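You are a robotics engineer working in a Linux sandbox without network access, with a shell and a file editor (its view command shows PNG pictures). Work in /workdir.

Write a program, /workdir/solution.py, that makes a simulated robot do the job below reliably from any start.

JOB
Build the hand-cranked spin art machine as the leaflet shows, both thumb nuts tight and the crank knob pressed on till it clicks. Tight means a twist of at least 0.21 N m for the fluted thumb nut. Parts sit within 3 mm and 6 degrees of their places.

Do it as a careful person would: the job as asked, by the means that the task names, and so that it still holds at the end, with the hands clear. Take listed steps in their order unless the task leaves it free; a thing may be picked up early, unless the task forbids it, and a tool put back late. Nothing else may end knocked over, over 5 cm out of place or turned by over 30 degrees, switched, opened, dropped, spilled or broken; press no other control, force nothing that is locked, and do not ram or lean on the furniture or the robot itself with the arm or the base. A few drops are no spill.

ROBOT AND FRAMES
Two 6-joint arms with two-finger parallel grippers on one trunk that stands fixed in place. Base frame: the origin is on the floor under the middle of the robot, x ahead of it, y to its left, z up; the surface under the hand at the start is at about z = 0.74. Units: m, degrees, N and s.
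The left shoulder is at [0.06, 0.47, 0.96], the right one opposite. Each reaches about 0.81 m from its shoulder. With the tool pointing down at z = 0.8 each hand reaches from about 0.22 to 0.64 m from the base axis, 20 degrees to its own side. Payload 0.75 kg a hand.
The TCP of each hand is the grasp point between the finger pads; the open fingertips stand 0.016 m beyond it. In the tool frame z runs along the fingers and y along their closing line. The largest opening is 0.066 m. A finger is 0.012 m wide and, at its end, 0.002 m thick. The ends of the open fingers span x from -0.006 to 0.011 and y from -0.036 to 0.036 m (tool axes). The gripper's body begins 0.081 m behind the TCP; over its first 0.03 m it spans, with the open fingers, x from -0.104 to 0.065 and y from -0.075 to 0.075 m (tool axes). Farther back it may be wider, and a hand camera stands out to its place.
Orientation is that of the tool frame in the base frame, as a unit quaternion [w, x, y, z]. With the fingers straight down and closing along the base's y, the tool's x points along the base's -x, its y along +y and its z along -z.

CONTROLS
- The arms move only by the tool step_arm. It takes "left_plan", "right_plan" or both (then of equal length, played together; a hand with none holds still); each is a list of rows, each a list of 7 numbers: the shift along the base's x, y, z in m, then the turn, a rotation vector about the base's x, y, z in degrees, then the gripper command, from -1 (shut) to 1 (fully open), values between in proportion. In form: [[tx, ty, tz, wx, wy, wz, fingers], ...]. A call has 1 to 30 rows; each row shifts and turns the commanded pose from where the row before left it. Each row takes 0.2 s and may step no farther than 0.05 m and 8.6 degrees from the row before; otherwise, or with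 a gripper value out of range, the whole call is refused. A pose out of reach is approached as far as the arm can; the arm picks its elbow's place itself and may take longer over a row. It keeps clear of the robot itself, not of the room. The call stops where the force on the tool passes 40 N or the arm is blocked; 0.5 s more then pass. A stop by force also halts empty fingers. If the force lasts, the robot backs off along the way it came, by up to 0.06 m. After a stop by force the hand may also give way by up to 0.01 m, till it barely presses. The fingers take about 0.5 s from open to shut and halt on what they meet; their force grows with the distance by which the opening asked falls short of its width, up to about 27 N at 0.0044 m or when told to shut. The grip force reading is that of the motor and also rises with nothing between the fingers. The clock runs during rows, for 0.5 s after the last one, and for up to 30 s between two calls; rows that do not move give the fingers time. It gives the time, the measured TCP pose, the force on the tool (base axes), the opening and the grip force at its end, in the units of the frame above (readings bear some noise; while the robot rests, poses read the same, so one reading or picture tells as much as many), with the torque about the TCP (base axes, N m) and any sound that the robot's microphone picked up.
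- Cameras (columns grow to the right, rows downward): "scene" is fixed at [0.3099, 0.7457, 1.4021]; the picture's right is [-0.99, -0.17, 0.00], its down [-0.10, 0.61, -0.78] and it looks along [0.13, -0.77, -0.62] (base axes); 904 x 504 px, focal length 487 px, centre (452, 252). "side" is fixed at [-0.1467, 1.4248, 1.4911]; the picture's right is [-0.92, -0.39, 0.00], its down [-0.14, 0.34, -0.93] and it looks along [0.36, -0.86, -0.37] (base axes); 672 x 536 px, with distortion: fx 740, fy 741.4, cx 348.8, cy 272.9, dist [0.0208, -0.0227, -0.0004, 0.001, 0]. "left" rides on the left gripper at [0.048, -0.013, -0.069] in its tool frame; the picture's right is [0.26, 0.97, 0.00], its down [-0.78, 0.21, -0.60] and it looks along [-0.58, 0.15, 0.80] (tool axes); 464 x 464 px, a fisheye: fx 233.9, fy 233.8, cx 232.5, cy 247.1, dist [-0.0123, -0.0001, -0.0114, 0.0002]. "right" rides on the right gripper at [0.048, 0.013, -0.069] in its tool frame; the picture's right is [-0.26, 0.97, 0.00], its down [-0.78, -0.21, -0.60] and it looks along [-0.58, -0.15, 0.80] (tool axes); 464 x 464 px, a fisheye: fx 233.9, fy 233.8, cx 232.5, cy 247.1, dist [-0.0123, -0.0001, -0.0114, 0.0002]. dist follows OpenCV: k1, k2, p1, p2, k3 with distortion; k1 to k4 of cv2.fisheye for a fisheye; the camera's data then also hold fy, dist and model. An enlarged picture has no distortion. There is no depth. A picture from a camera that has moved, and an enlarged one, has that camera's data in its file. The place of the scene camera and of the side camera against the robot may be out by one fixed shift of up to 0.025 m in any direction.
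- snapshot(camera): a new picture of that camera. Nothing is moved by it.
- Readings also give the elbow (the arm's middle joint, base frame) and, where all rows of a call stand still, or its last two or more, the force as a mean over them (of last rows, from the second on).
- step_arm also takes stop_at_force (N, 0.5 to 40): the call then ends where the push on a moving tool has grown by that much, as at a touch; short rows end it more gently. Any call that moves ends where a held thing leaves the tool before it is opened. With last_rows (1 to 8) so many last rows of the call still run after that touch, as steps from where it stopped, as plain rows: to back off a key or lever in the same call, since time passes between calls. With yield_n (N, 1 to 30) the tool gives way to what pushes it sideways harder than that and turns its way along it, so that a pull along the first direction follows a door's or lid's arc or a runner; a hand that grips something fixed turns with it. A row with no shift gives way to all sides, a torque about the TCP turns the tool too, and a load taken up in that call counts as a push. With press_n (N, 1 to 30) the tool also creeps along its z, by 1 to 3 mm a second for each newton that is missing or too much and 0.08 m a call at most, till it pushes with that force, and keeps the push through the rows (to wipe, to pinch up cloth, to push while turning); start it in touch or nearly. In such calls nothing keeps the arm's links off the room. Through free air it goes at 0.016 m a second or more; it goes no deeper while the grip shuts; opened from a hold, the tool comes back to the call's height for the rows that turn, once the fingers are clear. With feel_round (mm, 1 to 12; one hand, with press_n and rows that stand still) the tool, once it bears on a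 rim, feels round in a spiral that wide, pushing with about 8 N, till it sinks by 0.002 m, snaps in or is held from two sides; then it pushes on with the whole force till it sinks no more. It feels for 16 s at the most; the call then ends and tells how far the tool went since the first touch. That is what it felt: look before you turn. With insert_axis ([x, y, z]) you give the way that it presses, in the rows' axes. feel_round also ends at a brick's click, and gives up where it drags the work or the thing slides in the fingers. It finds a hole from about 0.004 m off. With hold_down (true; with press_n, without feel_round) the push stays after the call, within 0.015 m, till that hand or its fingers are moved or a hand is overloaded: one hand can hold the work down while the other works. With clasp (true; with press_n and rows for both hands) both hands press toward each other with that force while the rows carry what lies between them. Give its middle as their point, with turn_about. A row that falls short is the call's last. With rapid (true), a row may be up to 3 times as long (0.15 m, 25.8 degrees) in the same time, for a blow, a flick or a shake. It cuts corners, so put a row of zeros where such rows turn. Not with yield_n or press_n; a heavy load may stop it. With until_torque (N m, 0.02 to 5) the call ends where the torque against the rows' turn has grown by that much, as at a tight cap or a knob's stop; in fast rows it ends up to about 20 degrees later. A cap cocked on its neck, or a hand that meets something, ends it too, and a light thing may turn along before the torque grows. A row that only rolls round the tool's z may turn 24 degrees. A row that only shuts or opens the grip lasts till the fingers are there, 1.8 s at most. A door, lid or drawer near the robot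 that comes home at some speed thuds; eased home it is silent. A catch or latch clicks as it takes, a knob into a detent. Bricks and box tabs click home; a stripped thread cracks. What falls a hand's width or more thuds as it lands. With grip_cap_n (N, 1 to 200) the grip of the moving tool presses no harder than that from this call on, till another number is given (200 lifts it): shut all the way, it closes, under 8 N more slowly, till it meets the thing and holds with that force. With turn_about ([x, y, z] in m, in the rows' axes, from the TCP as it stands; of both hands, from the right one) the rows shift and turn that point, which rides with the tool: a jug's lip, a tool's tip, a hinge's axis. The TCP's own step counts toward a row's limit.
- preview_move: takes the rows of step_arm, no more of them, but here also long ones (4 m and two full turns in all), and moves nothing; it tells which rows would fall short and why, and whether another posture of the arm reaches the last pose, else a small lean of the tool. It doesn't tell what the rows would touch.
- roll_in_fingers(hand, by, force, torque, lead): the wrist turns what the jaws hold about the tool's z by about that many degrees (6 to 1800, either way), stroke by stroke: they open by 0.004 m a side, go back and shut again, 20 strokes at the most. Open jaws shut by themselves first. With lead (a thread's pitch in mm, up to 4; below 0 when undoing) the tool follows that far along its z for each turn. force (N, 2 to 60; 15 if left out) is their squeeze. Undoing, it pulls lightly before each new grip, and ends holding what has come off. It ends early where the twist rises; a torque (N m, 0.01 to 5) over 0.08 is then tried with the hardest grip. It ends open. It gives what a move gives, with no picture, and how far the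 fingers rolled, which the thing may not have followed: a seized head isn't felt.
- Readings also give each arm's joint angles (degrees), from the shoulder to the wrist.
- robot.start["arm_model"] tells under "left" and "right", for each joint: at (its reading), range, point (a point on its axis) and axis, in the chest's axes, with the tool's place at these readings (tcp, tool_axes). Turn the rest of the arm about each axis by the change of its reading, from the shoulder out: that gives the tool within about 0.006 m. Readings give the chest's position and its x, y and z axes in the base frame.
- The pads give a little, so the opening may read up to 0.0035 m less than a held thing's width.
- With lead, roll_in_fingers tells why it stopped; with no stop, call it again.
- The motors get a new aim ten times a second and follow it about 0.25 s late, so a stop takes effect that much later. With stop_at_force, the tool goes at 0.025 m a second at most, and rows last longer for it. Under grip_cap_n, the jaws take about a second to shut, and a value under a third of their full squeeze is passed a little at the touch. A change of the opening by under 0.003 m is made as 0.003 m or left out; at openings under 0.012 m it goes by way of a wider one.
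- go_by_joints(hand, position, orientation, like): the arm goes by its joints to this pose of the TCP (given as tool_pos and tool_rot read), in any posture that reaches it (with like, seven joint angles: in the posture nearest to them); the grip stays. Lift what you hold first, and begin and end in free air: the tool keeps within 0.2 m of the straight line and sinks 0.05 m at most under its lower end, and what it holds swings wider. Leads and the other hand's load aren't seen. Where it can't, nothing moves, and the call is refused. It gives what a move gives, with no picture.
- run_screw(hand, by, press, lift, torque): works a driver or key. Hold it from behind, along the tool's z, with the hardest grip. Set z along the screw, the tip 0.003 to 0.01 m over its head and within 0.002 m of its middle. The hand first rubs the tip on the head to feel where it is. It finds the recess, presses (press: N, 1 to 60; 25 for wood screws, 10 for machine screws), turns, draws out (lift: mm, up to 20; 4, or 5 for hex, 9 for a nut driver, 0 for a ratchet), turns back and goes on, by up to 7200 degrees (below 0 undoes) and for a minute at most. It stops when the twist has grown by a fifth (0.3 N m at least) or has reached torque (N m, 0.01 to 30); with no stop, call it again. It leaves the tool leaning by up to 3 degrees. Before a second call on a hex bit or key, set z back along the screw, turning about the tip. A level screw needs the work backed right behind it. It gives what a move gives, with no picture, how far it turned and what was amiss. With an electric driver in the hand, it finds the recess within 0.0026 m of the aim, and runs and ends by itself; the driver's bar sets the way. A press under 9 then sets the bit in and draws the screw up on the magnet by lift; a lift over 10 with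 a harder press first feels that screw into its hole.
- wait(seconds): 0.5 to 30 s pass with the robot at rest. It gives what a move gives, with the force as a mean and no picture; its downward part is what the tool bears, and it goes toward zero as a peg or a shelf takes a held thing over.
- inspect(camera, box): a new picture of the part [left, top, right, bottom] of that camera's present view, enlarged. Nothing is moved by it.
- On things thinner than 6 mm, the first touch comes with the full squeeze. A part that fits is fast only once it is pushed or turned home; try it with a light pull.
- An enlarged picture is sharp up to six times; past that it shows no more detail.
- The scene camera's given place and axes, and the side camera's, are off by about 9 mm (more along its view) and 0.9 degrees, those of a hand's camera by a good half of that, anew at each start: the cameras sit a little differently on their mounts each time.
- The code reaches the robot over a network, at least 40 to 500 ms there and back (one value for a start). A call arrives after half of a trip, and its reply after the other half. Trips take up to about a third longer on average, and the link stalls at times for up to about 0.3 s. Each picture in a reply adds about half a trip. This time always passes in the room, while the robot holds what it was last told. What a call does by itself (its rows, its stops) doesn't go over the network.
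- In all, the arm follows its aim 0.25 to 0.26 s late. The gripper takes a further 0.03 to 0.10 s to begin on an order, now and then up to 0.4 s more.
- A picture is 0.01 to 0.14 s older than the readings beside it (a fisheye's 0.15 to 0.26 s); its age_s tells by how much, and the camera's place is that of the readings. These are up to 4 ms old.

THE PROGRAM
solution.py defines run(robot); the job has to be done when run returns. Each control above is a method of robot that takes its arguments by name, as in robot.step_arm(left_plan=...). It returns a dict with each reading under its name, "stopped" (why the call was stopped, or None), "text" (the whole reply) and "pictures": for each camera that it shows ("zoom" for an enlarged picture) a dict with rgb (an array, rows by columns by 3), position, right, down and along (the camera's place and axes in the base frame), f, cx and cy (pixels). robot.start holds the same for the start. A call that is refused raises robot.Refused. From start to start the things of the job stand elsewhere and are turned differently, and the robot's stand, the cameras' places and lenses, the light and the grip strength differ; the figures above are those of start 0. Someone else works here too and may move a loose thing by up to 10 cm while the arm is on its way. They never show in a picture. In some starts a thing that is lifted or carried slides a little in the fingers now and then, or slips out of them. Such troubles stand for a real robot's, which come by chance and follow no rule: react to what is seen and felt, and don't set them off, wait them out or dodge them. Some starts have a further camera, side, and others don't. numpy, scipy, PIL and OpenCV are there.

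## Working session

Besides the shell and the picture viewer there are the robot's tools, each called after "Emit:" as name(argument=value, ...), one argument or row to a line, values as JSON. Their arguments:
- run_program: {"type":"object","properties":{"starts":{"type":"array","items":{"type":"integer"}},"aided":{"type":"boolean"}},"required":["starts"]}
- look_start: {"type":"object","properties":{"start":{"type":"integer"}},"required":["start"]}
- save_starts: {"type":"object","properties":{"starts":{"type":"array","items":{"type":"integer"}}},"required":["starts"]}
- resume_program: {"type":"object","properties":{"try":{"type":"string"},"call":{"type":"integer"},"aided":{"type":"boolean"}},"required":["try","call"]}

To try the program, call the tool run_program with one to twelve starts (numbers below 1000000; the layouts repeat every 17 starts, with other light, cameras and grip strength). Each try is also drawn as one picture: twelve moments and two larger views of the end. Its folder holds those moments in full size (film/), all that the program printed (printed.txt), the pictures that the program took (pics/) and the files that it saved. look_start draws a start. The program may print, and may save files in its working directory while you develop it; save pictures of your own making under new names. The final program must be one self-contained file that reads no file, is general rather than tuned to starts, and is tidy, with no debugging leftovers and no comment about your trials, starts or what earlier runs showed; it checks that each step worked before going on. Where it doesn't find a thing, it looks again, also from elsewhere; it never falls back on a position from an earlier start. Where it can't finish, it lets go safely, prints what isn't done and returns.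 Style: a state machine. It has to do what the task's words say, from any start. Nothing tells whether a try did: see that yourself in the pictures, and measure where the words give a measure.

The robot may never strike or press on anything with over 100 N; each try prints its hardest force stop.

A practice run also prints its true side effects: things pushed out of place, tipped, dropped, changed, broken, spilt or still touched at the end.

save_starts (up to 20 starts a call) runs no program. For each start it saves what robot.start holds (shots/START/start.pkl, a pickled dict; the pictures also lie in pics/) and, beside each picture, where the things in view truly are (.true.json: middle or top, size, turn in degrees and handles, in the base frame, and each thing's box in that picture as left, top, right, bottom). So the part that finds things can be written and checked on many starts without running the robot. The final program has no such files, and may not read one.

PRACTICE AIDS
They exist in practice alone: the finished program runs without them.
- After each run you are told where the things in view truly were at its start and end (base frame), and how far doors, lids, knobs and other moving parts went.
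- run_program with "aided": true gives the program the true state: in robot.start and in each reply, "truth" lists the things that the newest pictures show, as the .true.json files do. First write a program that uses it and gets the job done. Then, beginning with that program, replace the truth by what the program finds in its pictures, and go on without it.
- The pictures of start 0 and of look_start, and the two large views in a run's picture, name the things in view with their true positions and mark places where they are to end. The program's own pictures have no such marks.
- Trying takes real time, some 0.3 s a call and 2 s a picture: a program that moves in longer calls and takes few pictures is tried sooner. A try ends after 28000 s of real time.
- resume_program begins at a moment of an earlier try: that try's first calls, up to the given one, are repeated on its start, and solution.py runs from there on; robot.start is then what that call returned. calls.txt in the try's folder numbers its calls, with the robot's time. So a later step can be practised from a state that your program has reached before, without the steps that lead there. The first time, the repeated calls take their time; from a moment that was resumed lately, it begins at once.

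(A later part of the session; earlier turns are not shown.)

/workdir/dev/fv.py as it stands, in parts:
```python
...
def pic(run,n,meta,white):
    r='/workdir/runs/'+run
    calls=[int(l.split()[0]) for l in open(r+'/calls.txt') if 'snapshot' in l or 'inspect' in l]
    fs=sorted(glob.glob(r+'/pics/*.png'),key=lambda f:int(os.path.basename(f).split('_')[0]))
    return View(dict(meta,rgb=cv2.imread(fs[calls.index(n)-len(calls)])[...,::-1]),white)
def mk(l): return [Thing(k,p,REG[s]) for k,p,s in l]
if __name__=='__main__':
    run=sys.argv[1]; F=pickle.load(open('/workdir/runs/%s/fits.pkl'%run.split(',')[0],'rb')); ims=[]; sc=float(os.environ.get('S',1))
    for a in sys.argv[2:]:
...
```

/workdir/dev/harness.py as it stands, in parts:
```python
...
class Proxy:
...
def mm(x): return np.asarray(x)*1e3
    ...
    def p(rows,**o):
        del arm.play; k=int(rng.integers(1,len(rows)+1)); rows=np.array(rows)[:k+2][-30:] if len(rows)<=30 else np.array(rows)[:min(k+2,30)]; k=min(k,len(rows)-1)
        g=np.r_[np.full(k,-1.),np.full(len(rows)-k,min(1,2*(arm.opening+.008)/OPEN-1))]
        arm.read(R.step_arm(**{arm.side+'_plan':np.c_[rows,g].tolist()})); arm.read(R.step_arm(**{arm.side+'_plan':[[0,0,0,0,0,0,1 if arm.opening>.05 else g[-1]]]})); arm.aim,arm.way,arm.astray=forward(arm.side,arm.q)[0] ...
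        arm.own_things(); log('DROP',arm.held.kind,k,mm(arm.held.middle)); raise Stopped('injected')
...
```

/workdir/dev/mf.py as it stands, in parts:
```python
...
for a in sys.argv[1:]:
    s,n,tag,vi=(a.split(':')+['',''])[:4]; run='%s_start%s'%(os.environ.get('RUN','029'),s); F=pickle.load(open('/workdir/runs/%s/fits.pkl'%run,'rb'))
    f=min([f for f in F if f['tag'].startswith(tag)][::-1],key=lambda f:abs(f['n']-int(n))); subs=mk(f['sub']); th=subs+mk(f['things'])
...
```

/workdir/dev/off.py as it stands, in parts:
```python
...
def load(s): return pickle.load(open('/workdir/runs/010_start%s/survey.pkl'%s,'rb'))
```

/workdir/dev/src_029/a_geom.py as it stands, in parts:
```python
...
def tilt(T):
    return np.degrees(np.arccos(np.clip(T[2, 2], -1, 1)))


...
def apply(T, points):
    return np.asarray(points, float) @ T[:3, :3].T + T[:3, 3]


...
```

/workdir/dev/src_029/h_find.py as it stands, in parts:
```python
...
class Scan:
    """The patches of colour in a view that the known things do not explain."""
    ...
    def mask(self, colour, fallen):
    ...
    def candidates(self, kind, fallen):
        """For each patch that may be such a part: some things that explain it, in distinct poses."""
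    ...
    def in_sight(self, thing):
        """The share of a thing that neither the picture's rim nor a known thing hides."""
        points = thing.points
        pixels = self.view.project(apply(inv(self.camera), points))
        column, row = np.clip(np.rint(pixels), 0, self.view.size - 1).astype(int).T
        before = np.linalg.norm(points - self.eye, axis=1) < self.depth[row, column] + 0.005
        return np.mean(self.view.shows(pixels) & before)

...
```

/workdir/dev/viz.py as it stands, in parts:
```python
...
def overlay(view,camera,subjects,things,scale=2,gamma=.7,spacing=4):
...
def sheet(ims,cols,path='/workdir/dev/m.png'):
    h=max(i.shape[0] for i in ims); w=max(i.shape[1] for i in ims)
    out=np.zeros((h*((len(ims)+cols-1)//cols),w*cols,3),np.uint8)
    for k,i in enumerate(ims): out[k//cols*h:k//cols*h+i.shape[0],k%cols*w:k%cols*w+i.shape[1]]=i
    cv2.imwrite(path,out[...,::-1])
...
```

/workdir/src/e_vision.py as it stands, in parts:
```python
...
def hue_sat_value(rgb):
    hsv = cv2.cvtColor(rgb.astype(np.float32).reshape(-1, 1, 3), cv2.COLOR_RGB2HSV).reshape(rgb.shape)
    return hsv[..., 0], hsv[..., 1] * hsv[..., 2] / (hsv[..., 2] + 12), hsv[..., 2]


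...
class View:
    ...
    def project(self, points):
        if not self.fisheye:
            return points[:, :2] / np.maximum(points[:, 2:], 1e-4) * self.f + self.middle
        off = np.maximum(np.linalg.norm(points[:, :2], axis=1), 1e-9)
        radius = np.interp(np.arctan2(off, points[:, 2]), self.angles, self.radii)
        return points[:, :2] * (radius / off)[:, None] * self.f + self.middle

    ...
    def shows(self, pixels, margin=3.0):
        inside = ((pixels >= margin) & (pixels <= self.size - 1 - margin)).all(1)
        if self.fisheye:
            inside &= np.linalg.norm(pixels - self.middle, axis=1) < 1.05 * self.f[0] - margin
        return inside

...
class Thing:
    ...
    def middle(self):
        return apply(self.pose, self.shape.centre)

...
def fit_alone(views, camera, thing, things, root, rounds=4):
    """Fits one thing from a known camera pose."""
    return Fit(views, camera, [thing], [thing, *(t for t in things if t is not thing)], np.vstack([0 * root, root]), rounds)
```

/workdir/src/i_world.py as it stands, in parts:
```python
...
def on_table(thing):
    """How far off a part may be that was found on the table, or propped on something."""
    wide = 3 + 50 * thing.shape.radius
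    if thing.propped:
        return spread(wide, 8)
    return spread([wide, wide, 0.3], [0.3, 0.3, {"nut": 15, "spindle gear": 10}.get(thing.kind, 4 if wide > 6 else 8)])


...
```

View /workdir/dev/m.png

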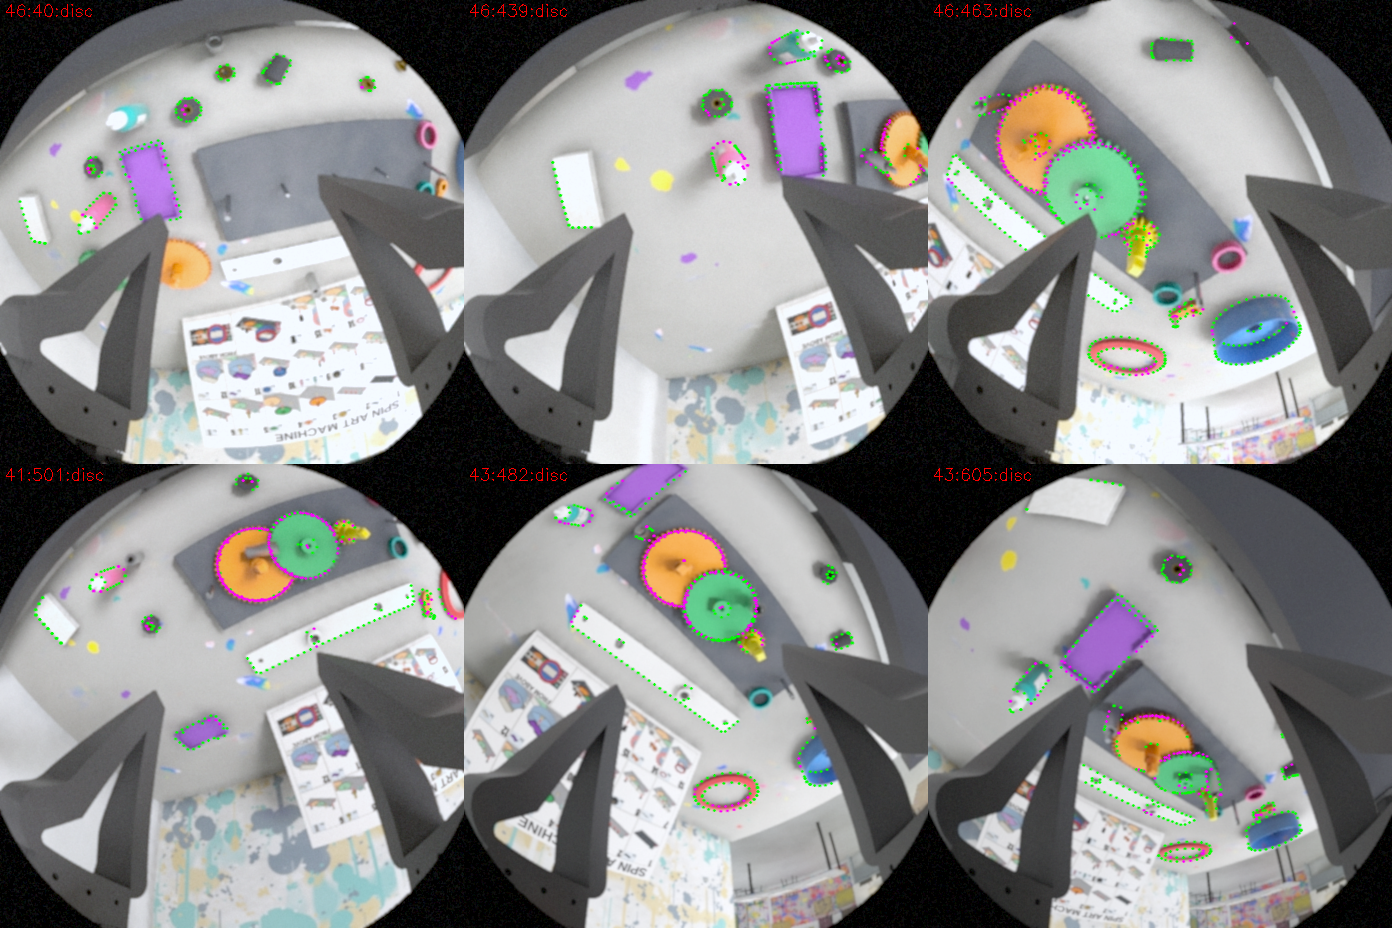

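```bash
cd /workdir/dev; cat > rd.py <<'E'
"""rd.py kind fallen start:n ... : offline candidates of a kind in logged 'disc' views -> m.png (RUN env)"""
from fv import *
import harness,types
harness.log=lambda *a:None; harness.snap=lambda *a:None
kind,fallen=sys.argv[1],bool(int(sys.argv[2])); ims=[]
for a in sys.argv[3:]:
    s,n=a.split(':'); run='%s_start%s'%(os.environ.get('RUN','029'),s); F=pickle.load(open('/workdir/runs/%s/fits.pkl'%run,'rb'))
    f=min([f for f in F if f['tag']=='disc'][::-1],key=lambda f:abs(f['n']-int(n))); th=mk(f['things']); V=pic(run,*f['views'][0]); t0=time.time()
    if os.environ.get('NO'): th=[t for t in th if t.kind!=kind]
    scan=Scan(V,f['camera'],th); out=[]; best=[]
    for gs in scan.candidates(kind,fallen):
        for g in gs:
            g.sight=scan.in_sight(g); g.score=e_vision.fit_alone([V],f['camera'],g,th,on_table(g),4+2*g.propped).overall
        g=max(gs,key=lambda g:g.score); best.append(g); out.append('%.0f%% %s t%.0f%s s%.1f'%(g.score*100,np.round(mm(g.middle)).astype(int),tilt(g.pose),'P'*g.propped,g.sight))
    print(a,'%.1fs'%(time.time()-t0),' | '.join(o for o,g in zip(out,best) if g.score>.4),len(out))
    best=[g for g in best if g.score>.5]; im=overlay(V,f['camera'],best,th+best,scale=1,gamma=.6,spacing=5)
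    for colour,c in((KEY_COLOURS[kind],(255,0,0)),)+((('black',(0,0,255)),) if kind=='pillar' else ()):
        m=scan.mask(colour,fallen); im[m&~cv2.erode(np.uint8(m),np.ones((3,3))).astype(bool)]=c
    ims.append(cv2.putText(im,a,(4,16),0,.55,(255,0,0),1))
sheet(ims,3)
E
python3 rd.py pillar 1 46:40 46:463 41:501 41:604 43:482 43:595
```

```text
46:40 9.3s 74% [252 -80 761] t0 s1.0 | 50% [652 -84 761] t0 s1.0 | 64% [ 647 -305  761] t0 s1.0 | 78% [ 173 -149  750] t87P s0.6 | 71% [ 198 -139  764] t24P s1.0 | 89% [251 -82 761] t11P s0.8 | 54% [ 228 -119  769] t34P s1.0 | 42% [264  46 763] t31P s1.0 | 86% [ 271 -185  763] t16P s0.8 | 40% [327 129 771] t90P s1.0 | 57% [ 260 -261  749] t90 s1.0 | 60% [ 337 -180  760] t43P s0.8 | 65% [417 251 749] t90 s1.0 | 52% [ 403 -174  775] t39P s1.0 | 57% [ 411 -420  768] t13P s1.0 | 70% [647  46 762] t27P s0.9 | 77% [720  29 751] t73P s1.0 | 58% [ 670 -356  749] t90 s1.0 | 85% [ 701 -251  753] t77P s1.0 | 54% [ 676 -313  765] t38P s1.0 22
46:463 8.6s 50% [186 -76 763] t15P s0.7 | 76% [251 -71 763] t20P s1.0 | 59% [ 376 -162  749] t90 s0.5 | 65% [446 -53 759] t49P s0.4 | 44% [337 143 775] t41P s1.0 | 47% [449 189 752] t72P s0.7 | 57% [630 316 760] t66P s1.0 13
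41:501 6.7s 59% [256  29 761] t0 s1.0 | 40% [182 -65 761] t0 s0.9 | 84% [260  32 762] t24P s1.0 | 57% [ 183 -210  757] t47P s0.8 | 70% [353  16 793] t24P s1.0 | 59% [341 -97 762] t45P s0.7 | 64% [415 -94 761] t22P s0.9 | 46% [ 189 -438  757] t44P s1.0 | 67% [ 297 -314  756] t38P s0.9 | 73% [508  31 776] t25P s1.0 21
41:604 6.6s 60% [255  30 761] t0 s1.0 | 56% [501  32 773] t0 s1.0 | 87% [259  30 764] t17P s1.0 | 54% [341 129 779] t29P s1.0 | 59% [422  48 781] t18P s1.0 | 53% [ 287 -228  749] t90 s1.0 | 41% [536 284 741] t100P s1.0 | 58% [406 -95 759] t49P s0.8 | 57% [517  36 760] t22P s0.6 | 45% [ 728 -138  761] t23P s1.0 19
43:482 6.0s 41% [ 442 -113  777] t0 s0.8 | 71% [528 -14 763] t0 s0.6 | 56% [ 395 -311  749] t90 s0.7 | 49% [ 432 -316  772] t23P s1.0 | 52% [ 450 -361  756] t46P s0.4 | 40% [ 336 -144  763] t12P s0.5 | 83% [239 -38 762] t36P s1.0 | 75% [267  77 765] t48P s1.0 | 57% [410 -32 775] t22P s0.9 | 42% [ 723 -321  749] t90 s0.9 | 61% [532  -5 760] t24P s0.8 | 72% [435 275 749] t90 s1.0 19
43:595 3.5s 76% [ 301 -336  761] t0 s0.8 | 62% [ 174 -321  763] t11P s0.5 | 90% [ 228 -323  765] t11P s0.8 | 50% [ 325 -107  774] t50P s0.6 | 62% [ 371 -212  777] t48P s1.0 | 74% [ 444 -358  749] t90 s0.8 | 45% [ 723 -327  751] t84P s1.0 13
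```

View /workdir/dev/m.png

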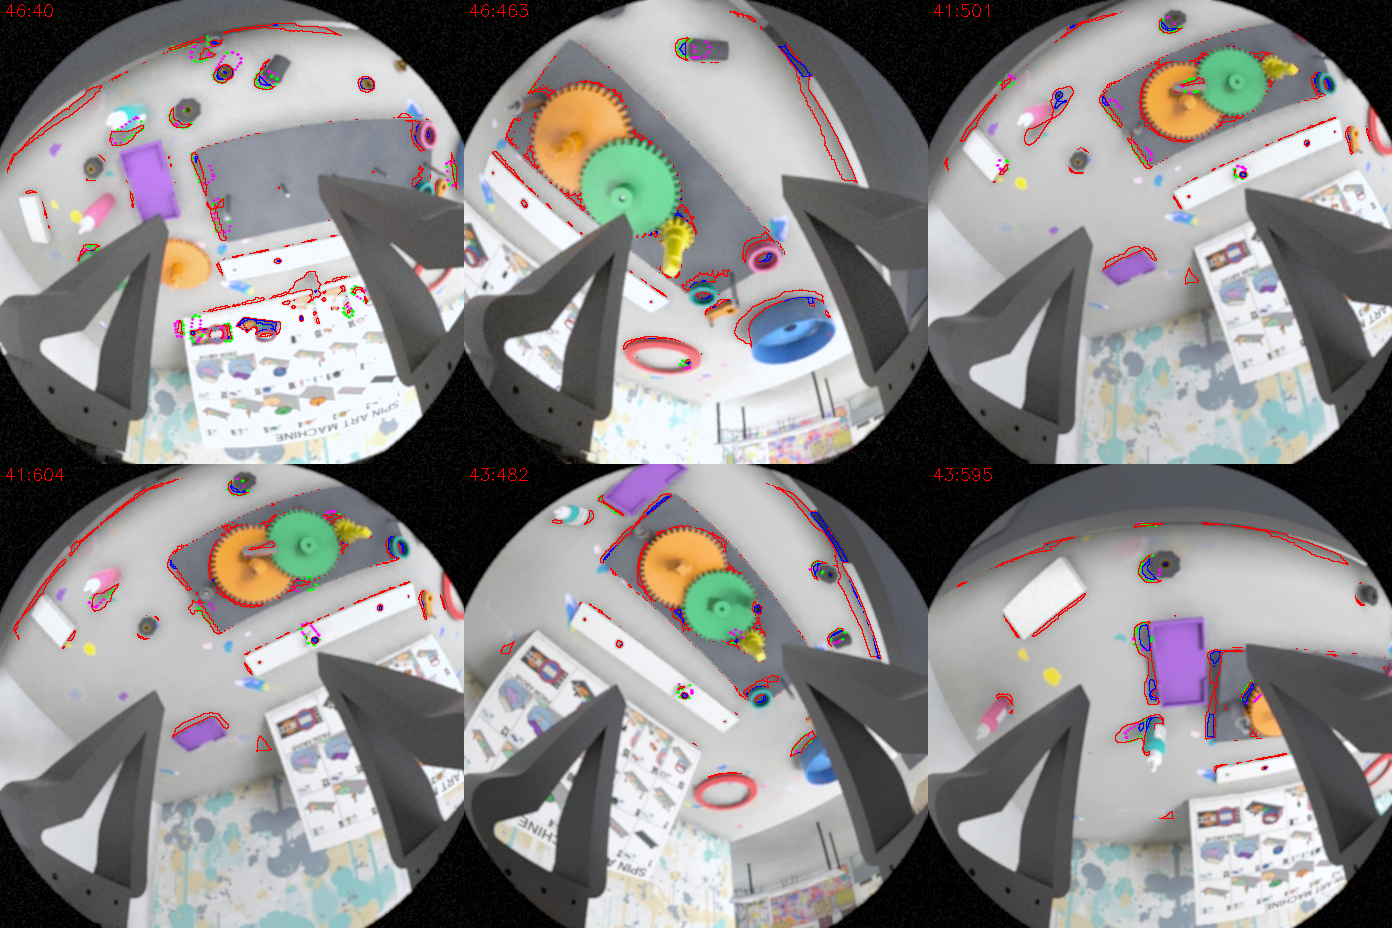

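```bash
cd /workdir; sed -n 84,114p src/d_parts.py; cd dev; python3 - <<'E'
from fv import *
run='029_start48'; F=pickle.load(open('/workdir/runs/%s/fits.pkl'%run,'rb')); ims=[]
for f in F:
    c=[t for t in mk(f['sub']+f['things']) if t.kind=='canvas']
    if c and f['tag']=='disc' and (1067<f['n']<1095 or 30<f['n']<80) and len(ims)<10:
        V=pic(run,*f['views'][0]); p=V.project(apply(inv(f['camera']),c[0].middle[None]))[0]
        if V.shows(p[None],40)[0]:
            im=cv2.getRectSubPix(np.clip(V.rgb,0,255).astype(np.uint8),(90,90),tuple(map(float,p))); h,s,v=hue_sat_value(im[38:52,38:52].astype(np.float32)); print(f['n'],np.median(h),np.median(s),np.median(v))
            ims.append(cv2.resize(im,None,fx=3,fy=3,interpolation=cv2.INTER_CUBIC))
sheet(ims,5)
E
```

```text
SHAPES = {name: Shape(solids) for name, solids in {
    "base": base_solids(),
    "bush": spacer("brass", 9.95, 8, 3.4),
    "pillar": spacer("steel", 9, 41, 4.35),
    "crank gear": turned("orange", [(0, 51.9), (8, 51.9), (8, 10.85), (30.8, 10.85), (30.8, 7.9), (41.5, 7.9)])
    + [Solid(None, Cone(41.5, 54, 7.7))] + teeth("orange", 44, 0, 8, 51.9, 57.5),
    "double gear": turned("green", [(9, 46.95), (17, 46.95), (17, 10.9), (31, 10.9)], [(9, 3.2), (31, 3.2)])
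    + [Solid(None, Cone(0, 9, 20))] + teeth("green", 40, 9, 17, 46.95, 52.5),
    "spindle gear": turned("yellow", [(0, 12.8), (9, 12.8), (9, 14.4), (17, 14.4), (17, 10.95), (30.7, 10.95),
                                      (30.7, 7.95), (57.3, 7.95)])
    + [Solid(None, Cone(57.3, 70, 7.7))] + teeth("yellow", 14, 9, 17, 14.4, 20.1),
    "bridge": bridge_solids(),
    "nut": nut_solids(),
    "teal bottle": bottle_solids("teal"),
    "pink bottle": bottle_solids("pink"),
    "bowl": turned("blue", [(0, 81.9), (51, 81.9), (52, 80.9)], [(0, 14.6), (6.5, 14.6), (6.5, 78.3), (52, 78.3)])
    + turned("blue", [(6.5, 18.2), (11.7, 18.2)], [(6.5, 14.6), (11.7, 14.6)]),
    "cradle": cradle_solids(),
    "canvas": [Solid("white", block(0, 15.3, 99.7, 49.6)), Solid("white", block(15.3, 16, 99.7, 49.6, taper=0.7))],
    "ring": turned("red", [(0, 86.7), (12.5, 86.7), (16, 82.8)], [(0, 83), (8.4, 83), (8.4, 67), (16, 67)]),
    "crank arm": crank_arm_solids(),
    "knob": turned("black", [(0, 10.8), (18, 10.8), (26.6, 12.4), (30, 12.25), (32.3, 11), (34.2, 8.6), (KNOB_TOP, 5)], [(0, 4), (18, 4)]),
    "leaflet": [Solid("paper", Hull([(x, 0.5 * up + 0.87 * back, 4 + 0.87 * up - 0.5 * back)
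                                     for x in (-210, 210) for up in (0, 297) for back in (0, 3)]))],
}.items()}
SQUARES = {"crank gear": Shape(square_end("orange", 41.5, 54)), "spindle gear": Shape(square_end("yellow", 57.3, 70))}
UNDER_SQUARES = {kind: Shape([solid for solid in SHAPES[kind].solids if solid.colour]) for kind in SQUARES}
FINGERS = {side: Shape(finger_solids(side)) for side in (-1, 1)}
PALM = Shape([Solid(None, block(-125, -70, 50, 150, (-5, 0)))])
42 213.33333 0.029535865 228.0
55 213.33333 0.02586207 221.0
78 210.0 0.024691775 224.0
1072 54.545456 0.045174725 232.0
1077 46.666664 0.05152253 194.0
1082 46.666664 0.052910052 177.0
1087 46.153847 0.052884616 197.0
1092 48.0 0.050925925 204.0
```

View /workdir/dev/m.png

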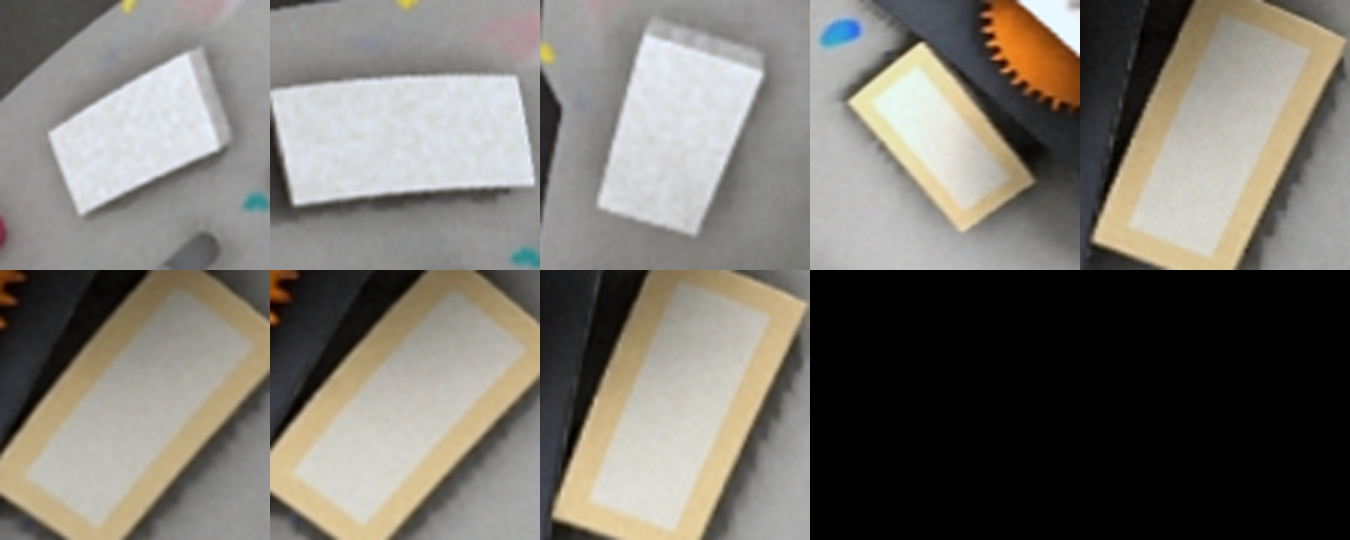

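```bash
cd /workdir; cat src/a_geom.py | grep -E "^def |^[A-Z]" | head -40; cat dev/q5.py; for f in runs/02[6-9]*/log.txt; do awk -v f=$(basename $(dirname $f)) '/^[0-9]+ [0-9]+s [A-Z_]+ [0-9]+ /{st=$3" "$5} st~/^INSERT/&&/ home /{if($4>2.0) print f,$1,st,$4,substr($0,index($0,"["))}' $f; done | tr -s ' ' | head -30
```

```text
UP = np.array([0.0, 0.0, 1.0])
def unit(v):
def rot(vec):
def rotvec(R):
def rot_z(degrees):
def pose(R=None, p=(0, 0, 0)):
def shift(x=0.0, y=0.0, z=0.0):
def inv(T):
def twisted(T, twist):
def difference(goal, T):
def raised(T, height):
def swung(T, degrees, point):
def wrapped(angle, period):
def tilt(T):
def yaw(T):
def apply(T, points):
def quat_matrix(q):
def matrix_quat(R):
from sim import *
def stage(kind):
    B=layout(1); W=B.world; B.done=0
    for done,st in enumerate(STEPS):
        B.begin(done)
        if st.kind==kind: return B
        p=W.loose(st.kind)[0]; s,c=B.seats(p); p.pose=s[np.argmin(c)]; p.seat=inv(W.base.pose)@p.pose
for kind in (sys.argv[1].split(',') if len(sys.argv)>1 else KIT):
    if kind=='pink bottle': continue
    for rest in RESTS[kind][1:]:
        res=[]
        for k in range(4):
            B=stage(kind); W=B.world; p=W.loose(kind)[0]; W.things=[t for t in W.things if t is p or t.kind not in KIT or t.seat is not None]
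            p.pose=pose(rot_z(20+85*k),W.base.pose[:3,3]+(-.02,-.33-.1*(kind=='bridge'),0))@rest; txt=''
            for it in range(4):
                m=B.best_move()
                if m is NO_MOVE: txt+='NONE'; break
                B.move=m; goal=B.goal; txt+='%s%.0f/%.0f(%.1f)'%('' if m.spot is None else 'via%.0f:'%tilt(goal),180-tilt(p.pose@m.grasp.taken),180-tilt(goal@m.grasp.held),m.cost); p.pose=goal
                if m.spot is None: break
                if m.topples: txt+='T'; break
            res.append(txt)
        print(kind,round(tilt(rest)),res,flush=True)
026_start14 719 INSERT teal 2.5 [-1.8 -1.7 -0.6 -0.4 0.2 -0.3]
026_start16 316 INSERT double 2.6 [-0.5 -0.9 -4.7 -0.1 0.4 -0.2]
026_start16 1011 INSERT bowl 2.3 [-1.2 0.6 -3.1 0.4 0.2 0.3]
026_start17 576 INSERT bridge 2.5 [-1.2 -1.1 -3.7 -0.1 0.1 -0.2]
026_start18 351 INSERT double 3.2 [-0.3 -1.4 -5.6 -0. 0.4 -0.1]
026_start18 404 INSERT double 2.2 [-0.5 -1. -3.8 0.1 0.4 0. ]
026_start18 931 INSERT bowl 2.1 [ 1.2 -1.3 1.9 -0.1 -0.3 0.1]
026_start22 160 INSERT bush 2.1 [-1.7 -1. -1.6 -0.1 0.4 -0.3]
026_start26 334 INSERT spindle 2.8 [-0.5 -1. -5. -0.3 0.4 -0.1]
026_start28 345 INSERT spindle 2.3 [-1.3 -1.6 -2. -0.3 0.8 0.3]
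026_start37 278 INSERT double 2.1 [-0.8 -0.5 -3.7 0.3 0.1 0.2]
029_start43 394 INSERT spindle 2.6 [-0.9 -1.2 -4.1 -0.5 0.3 0.2]
029_start47 412 INSERT spindle 2.1 [-0.5 -0.4 -4. 0.1 0.2 0.1]
029_start48 949 INSERT bowl 2.1 [ 1. -1.5 -1.1 -0.5 -0.1 0.2]
029_start48 965 INSERT bowl 2.5 [-0. 0.7 -4.5 0.4 0.3 -0. ]
029_start49 248 INSERT bush 10.4 [-9. -1.8 -6.7 3.8 -3.2 0.1]
029_start50 277 INSERT double 2.1 [-0.4 -0.8 -3.8 -0.1 0.1 0.2]
```

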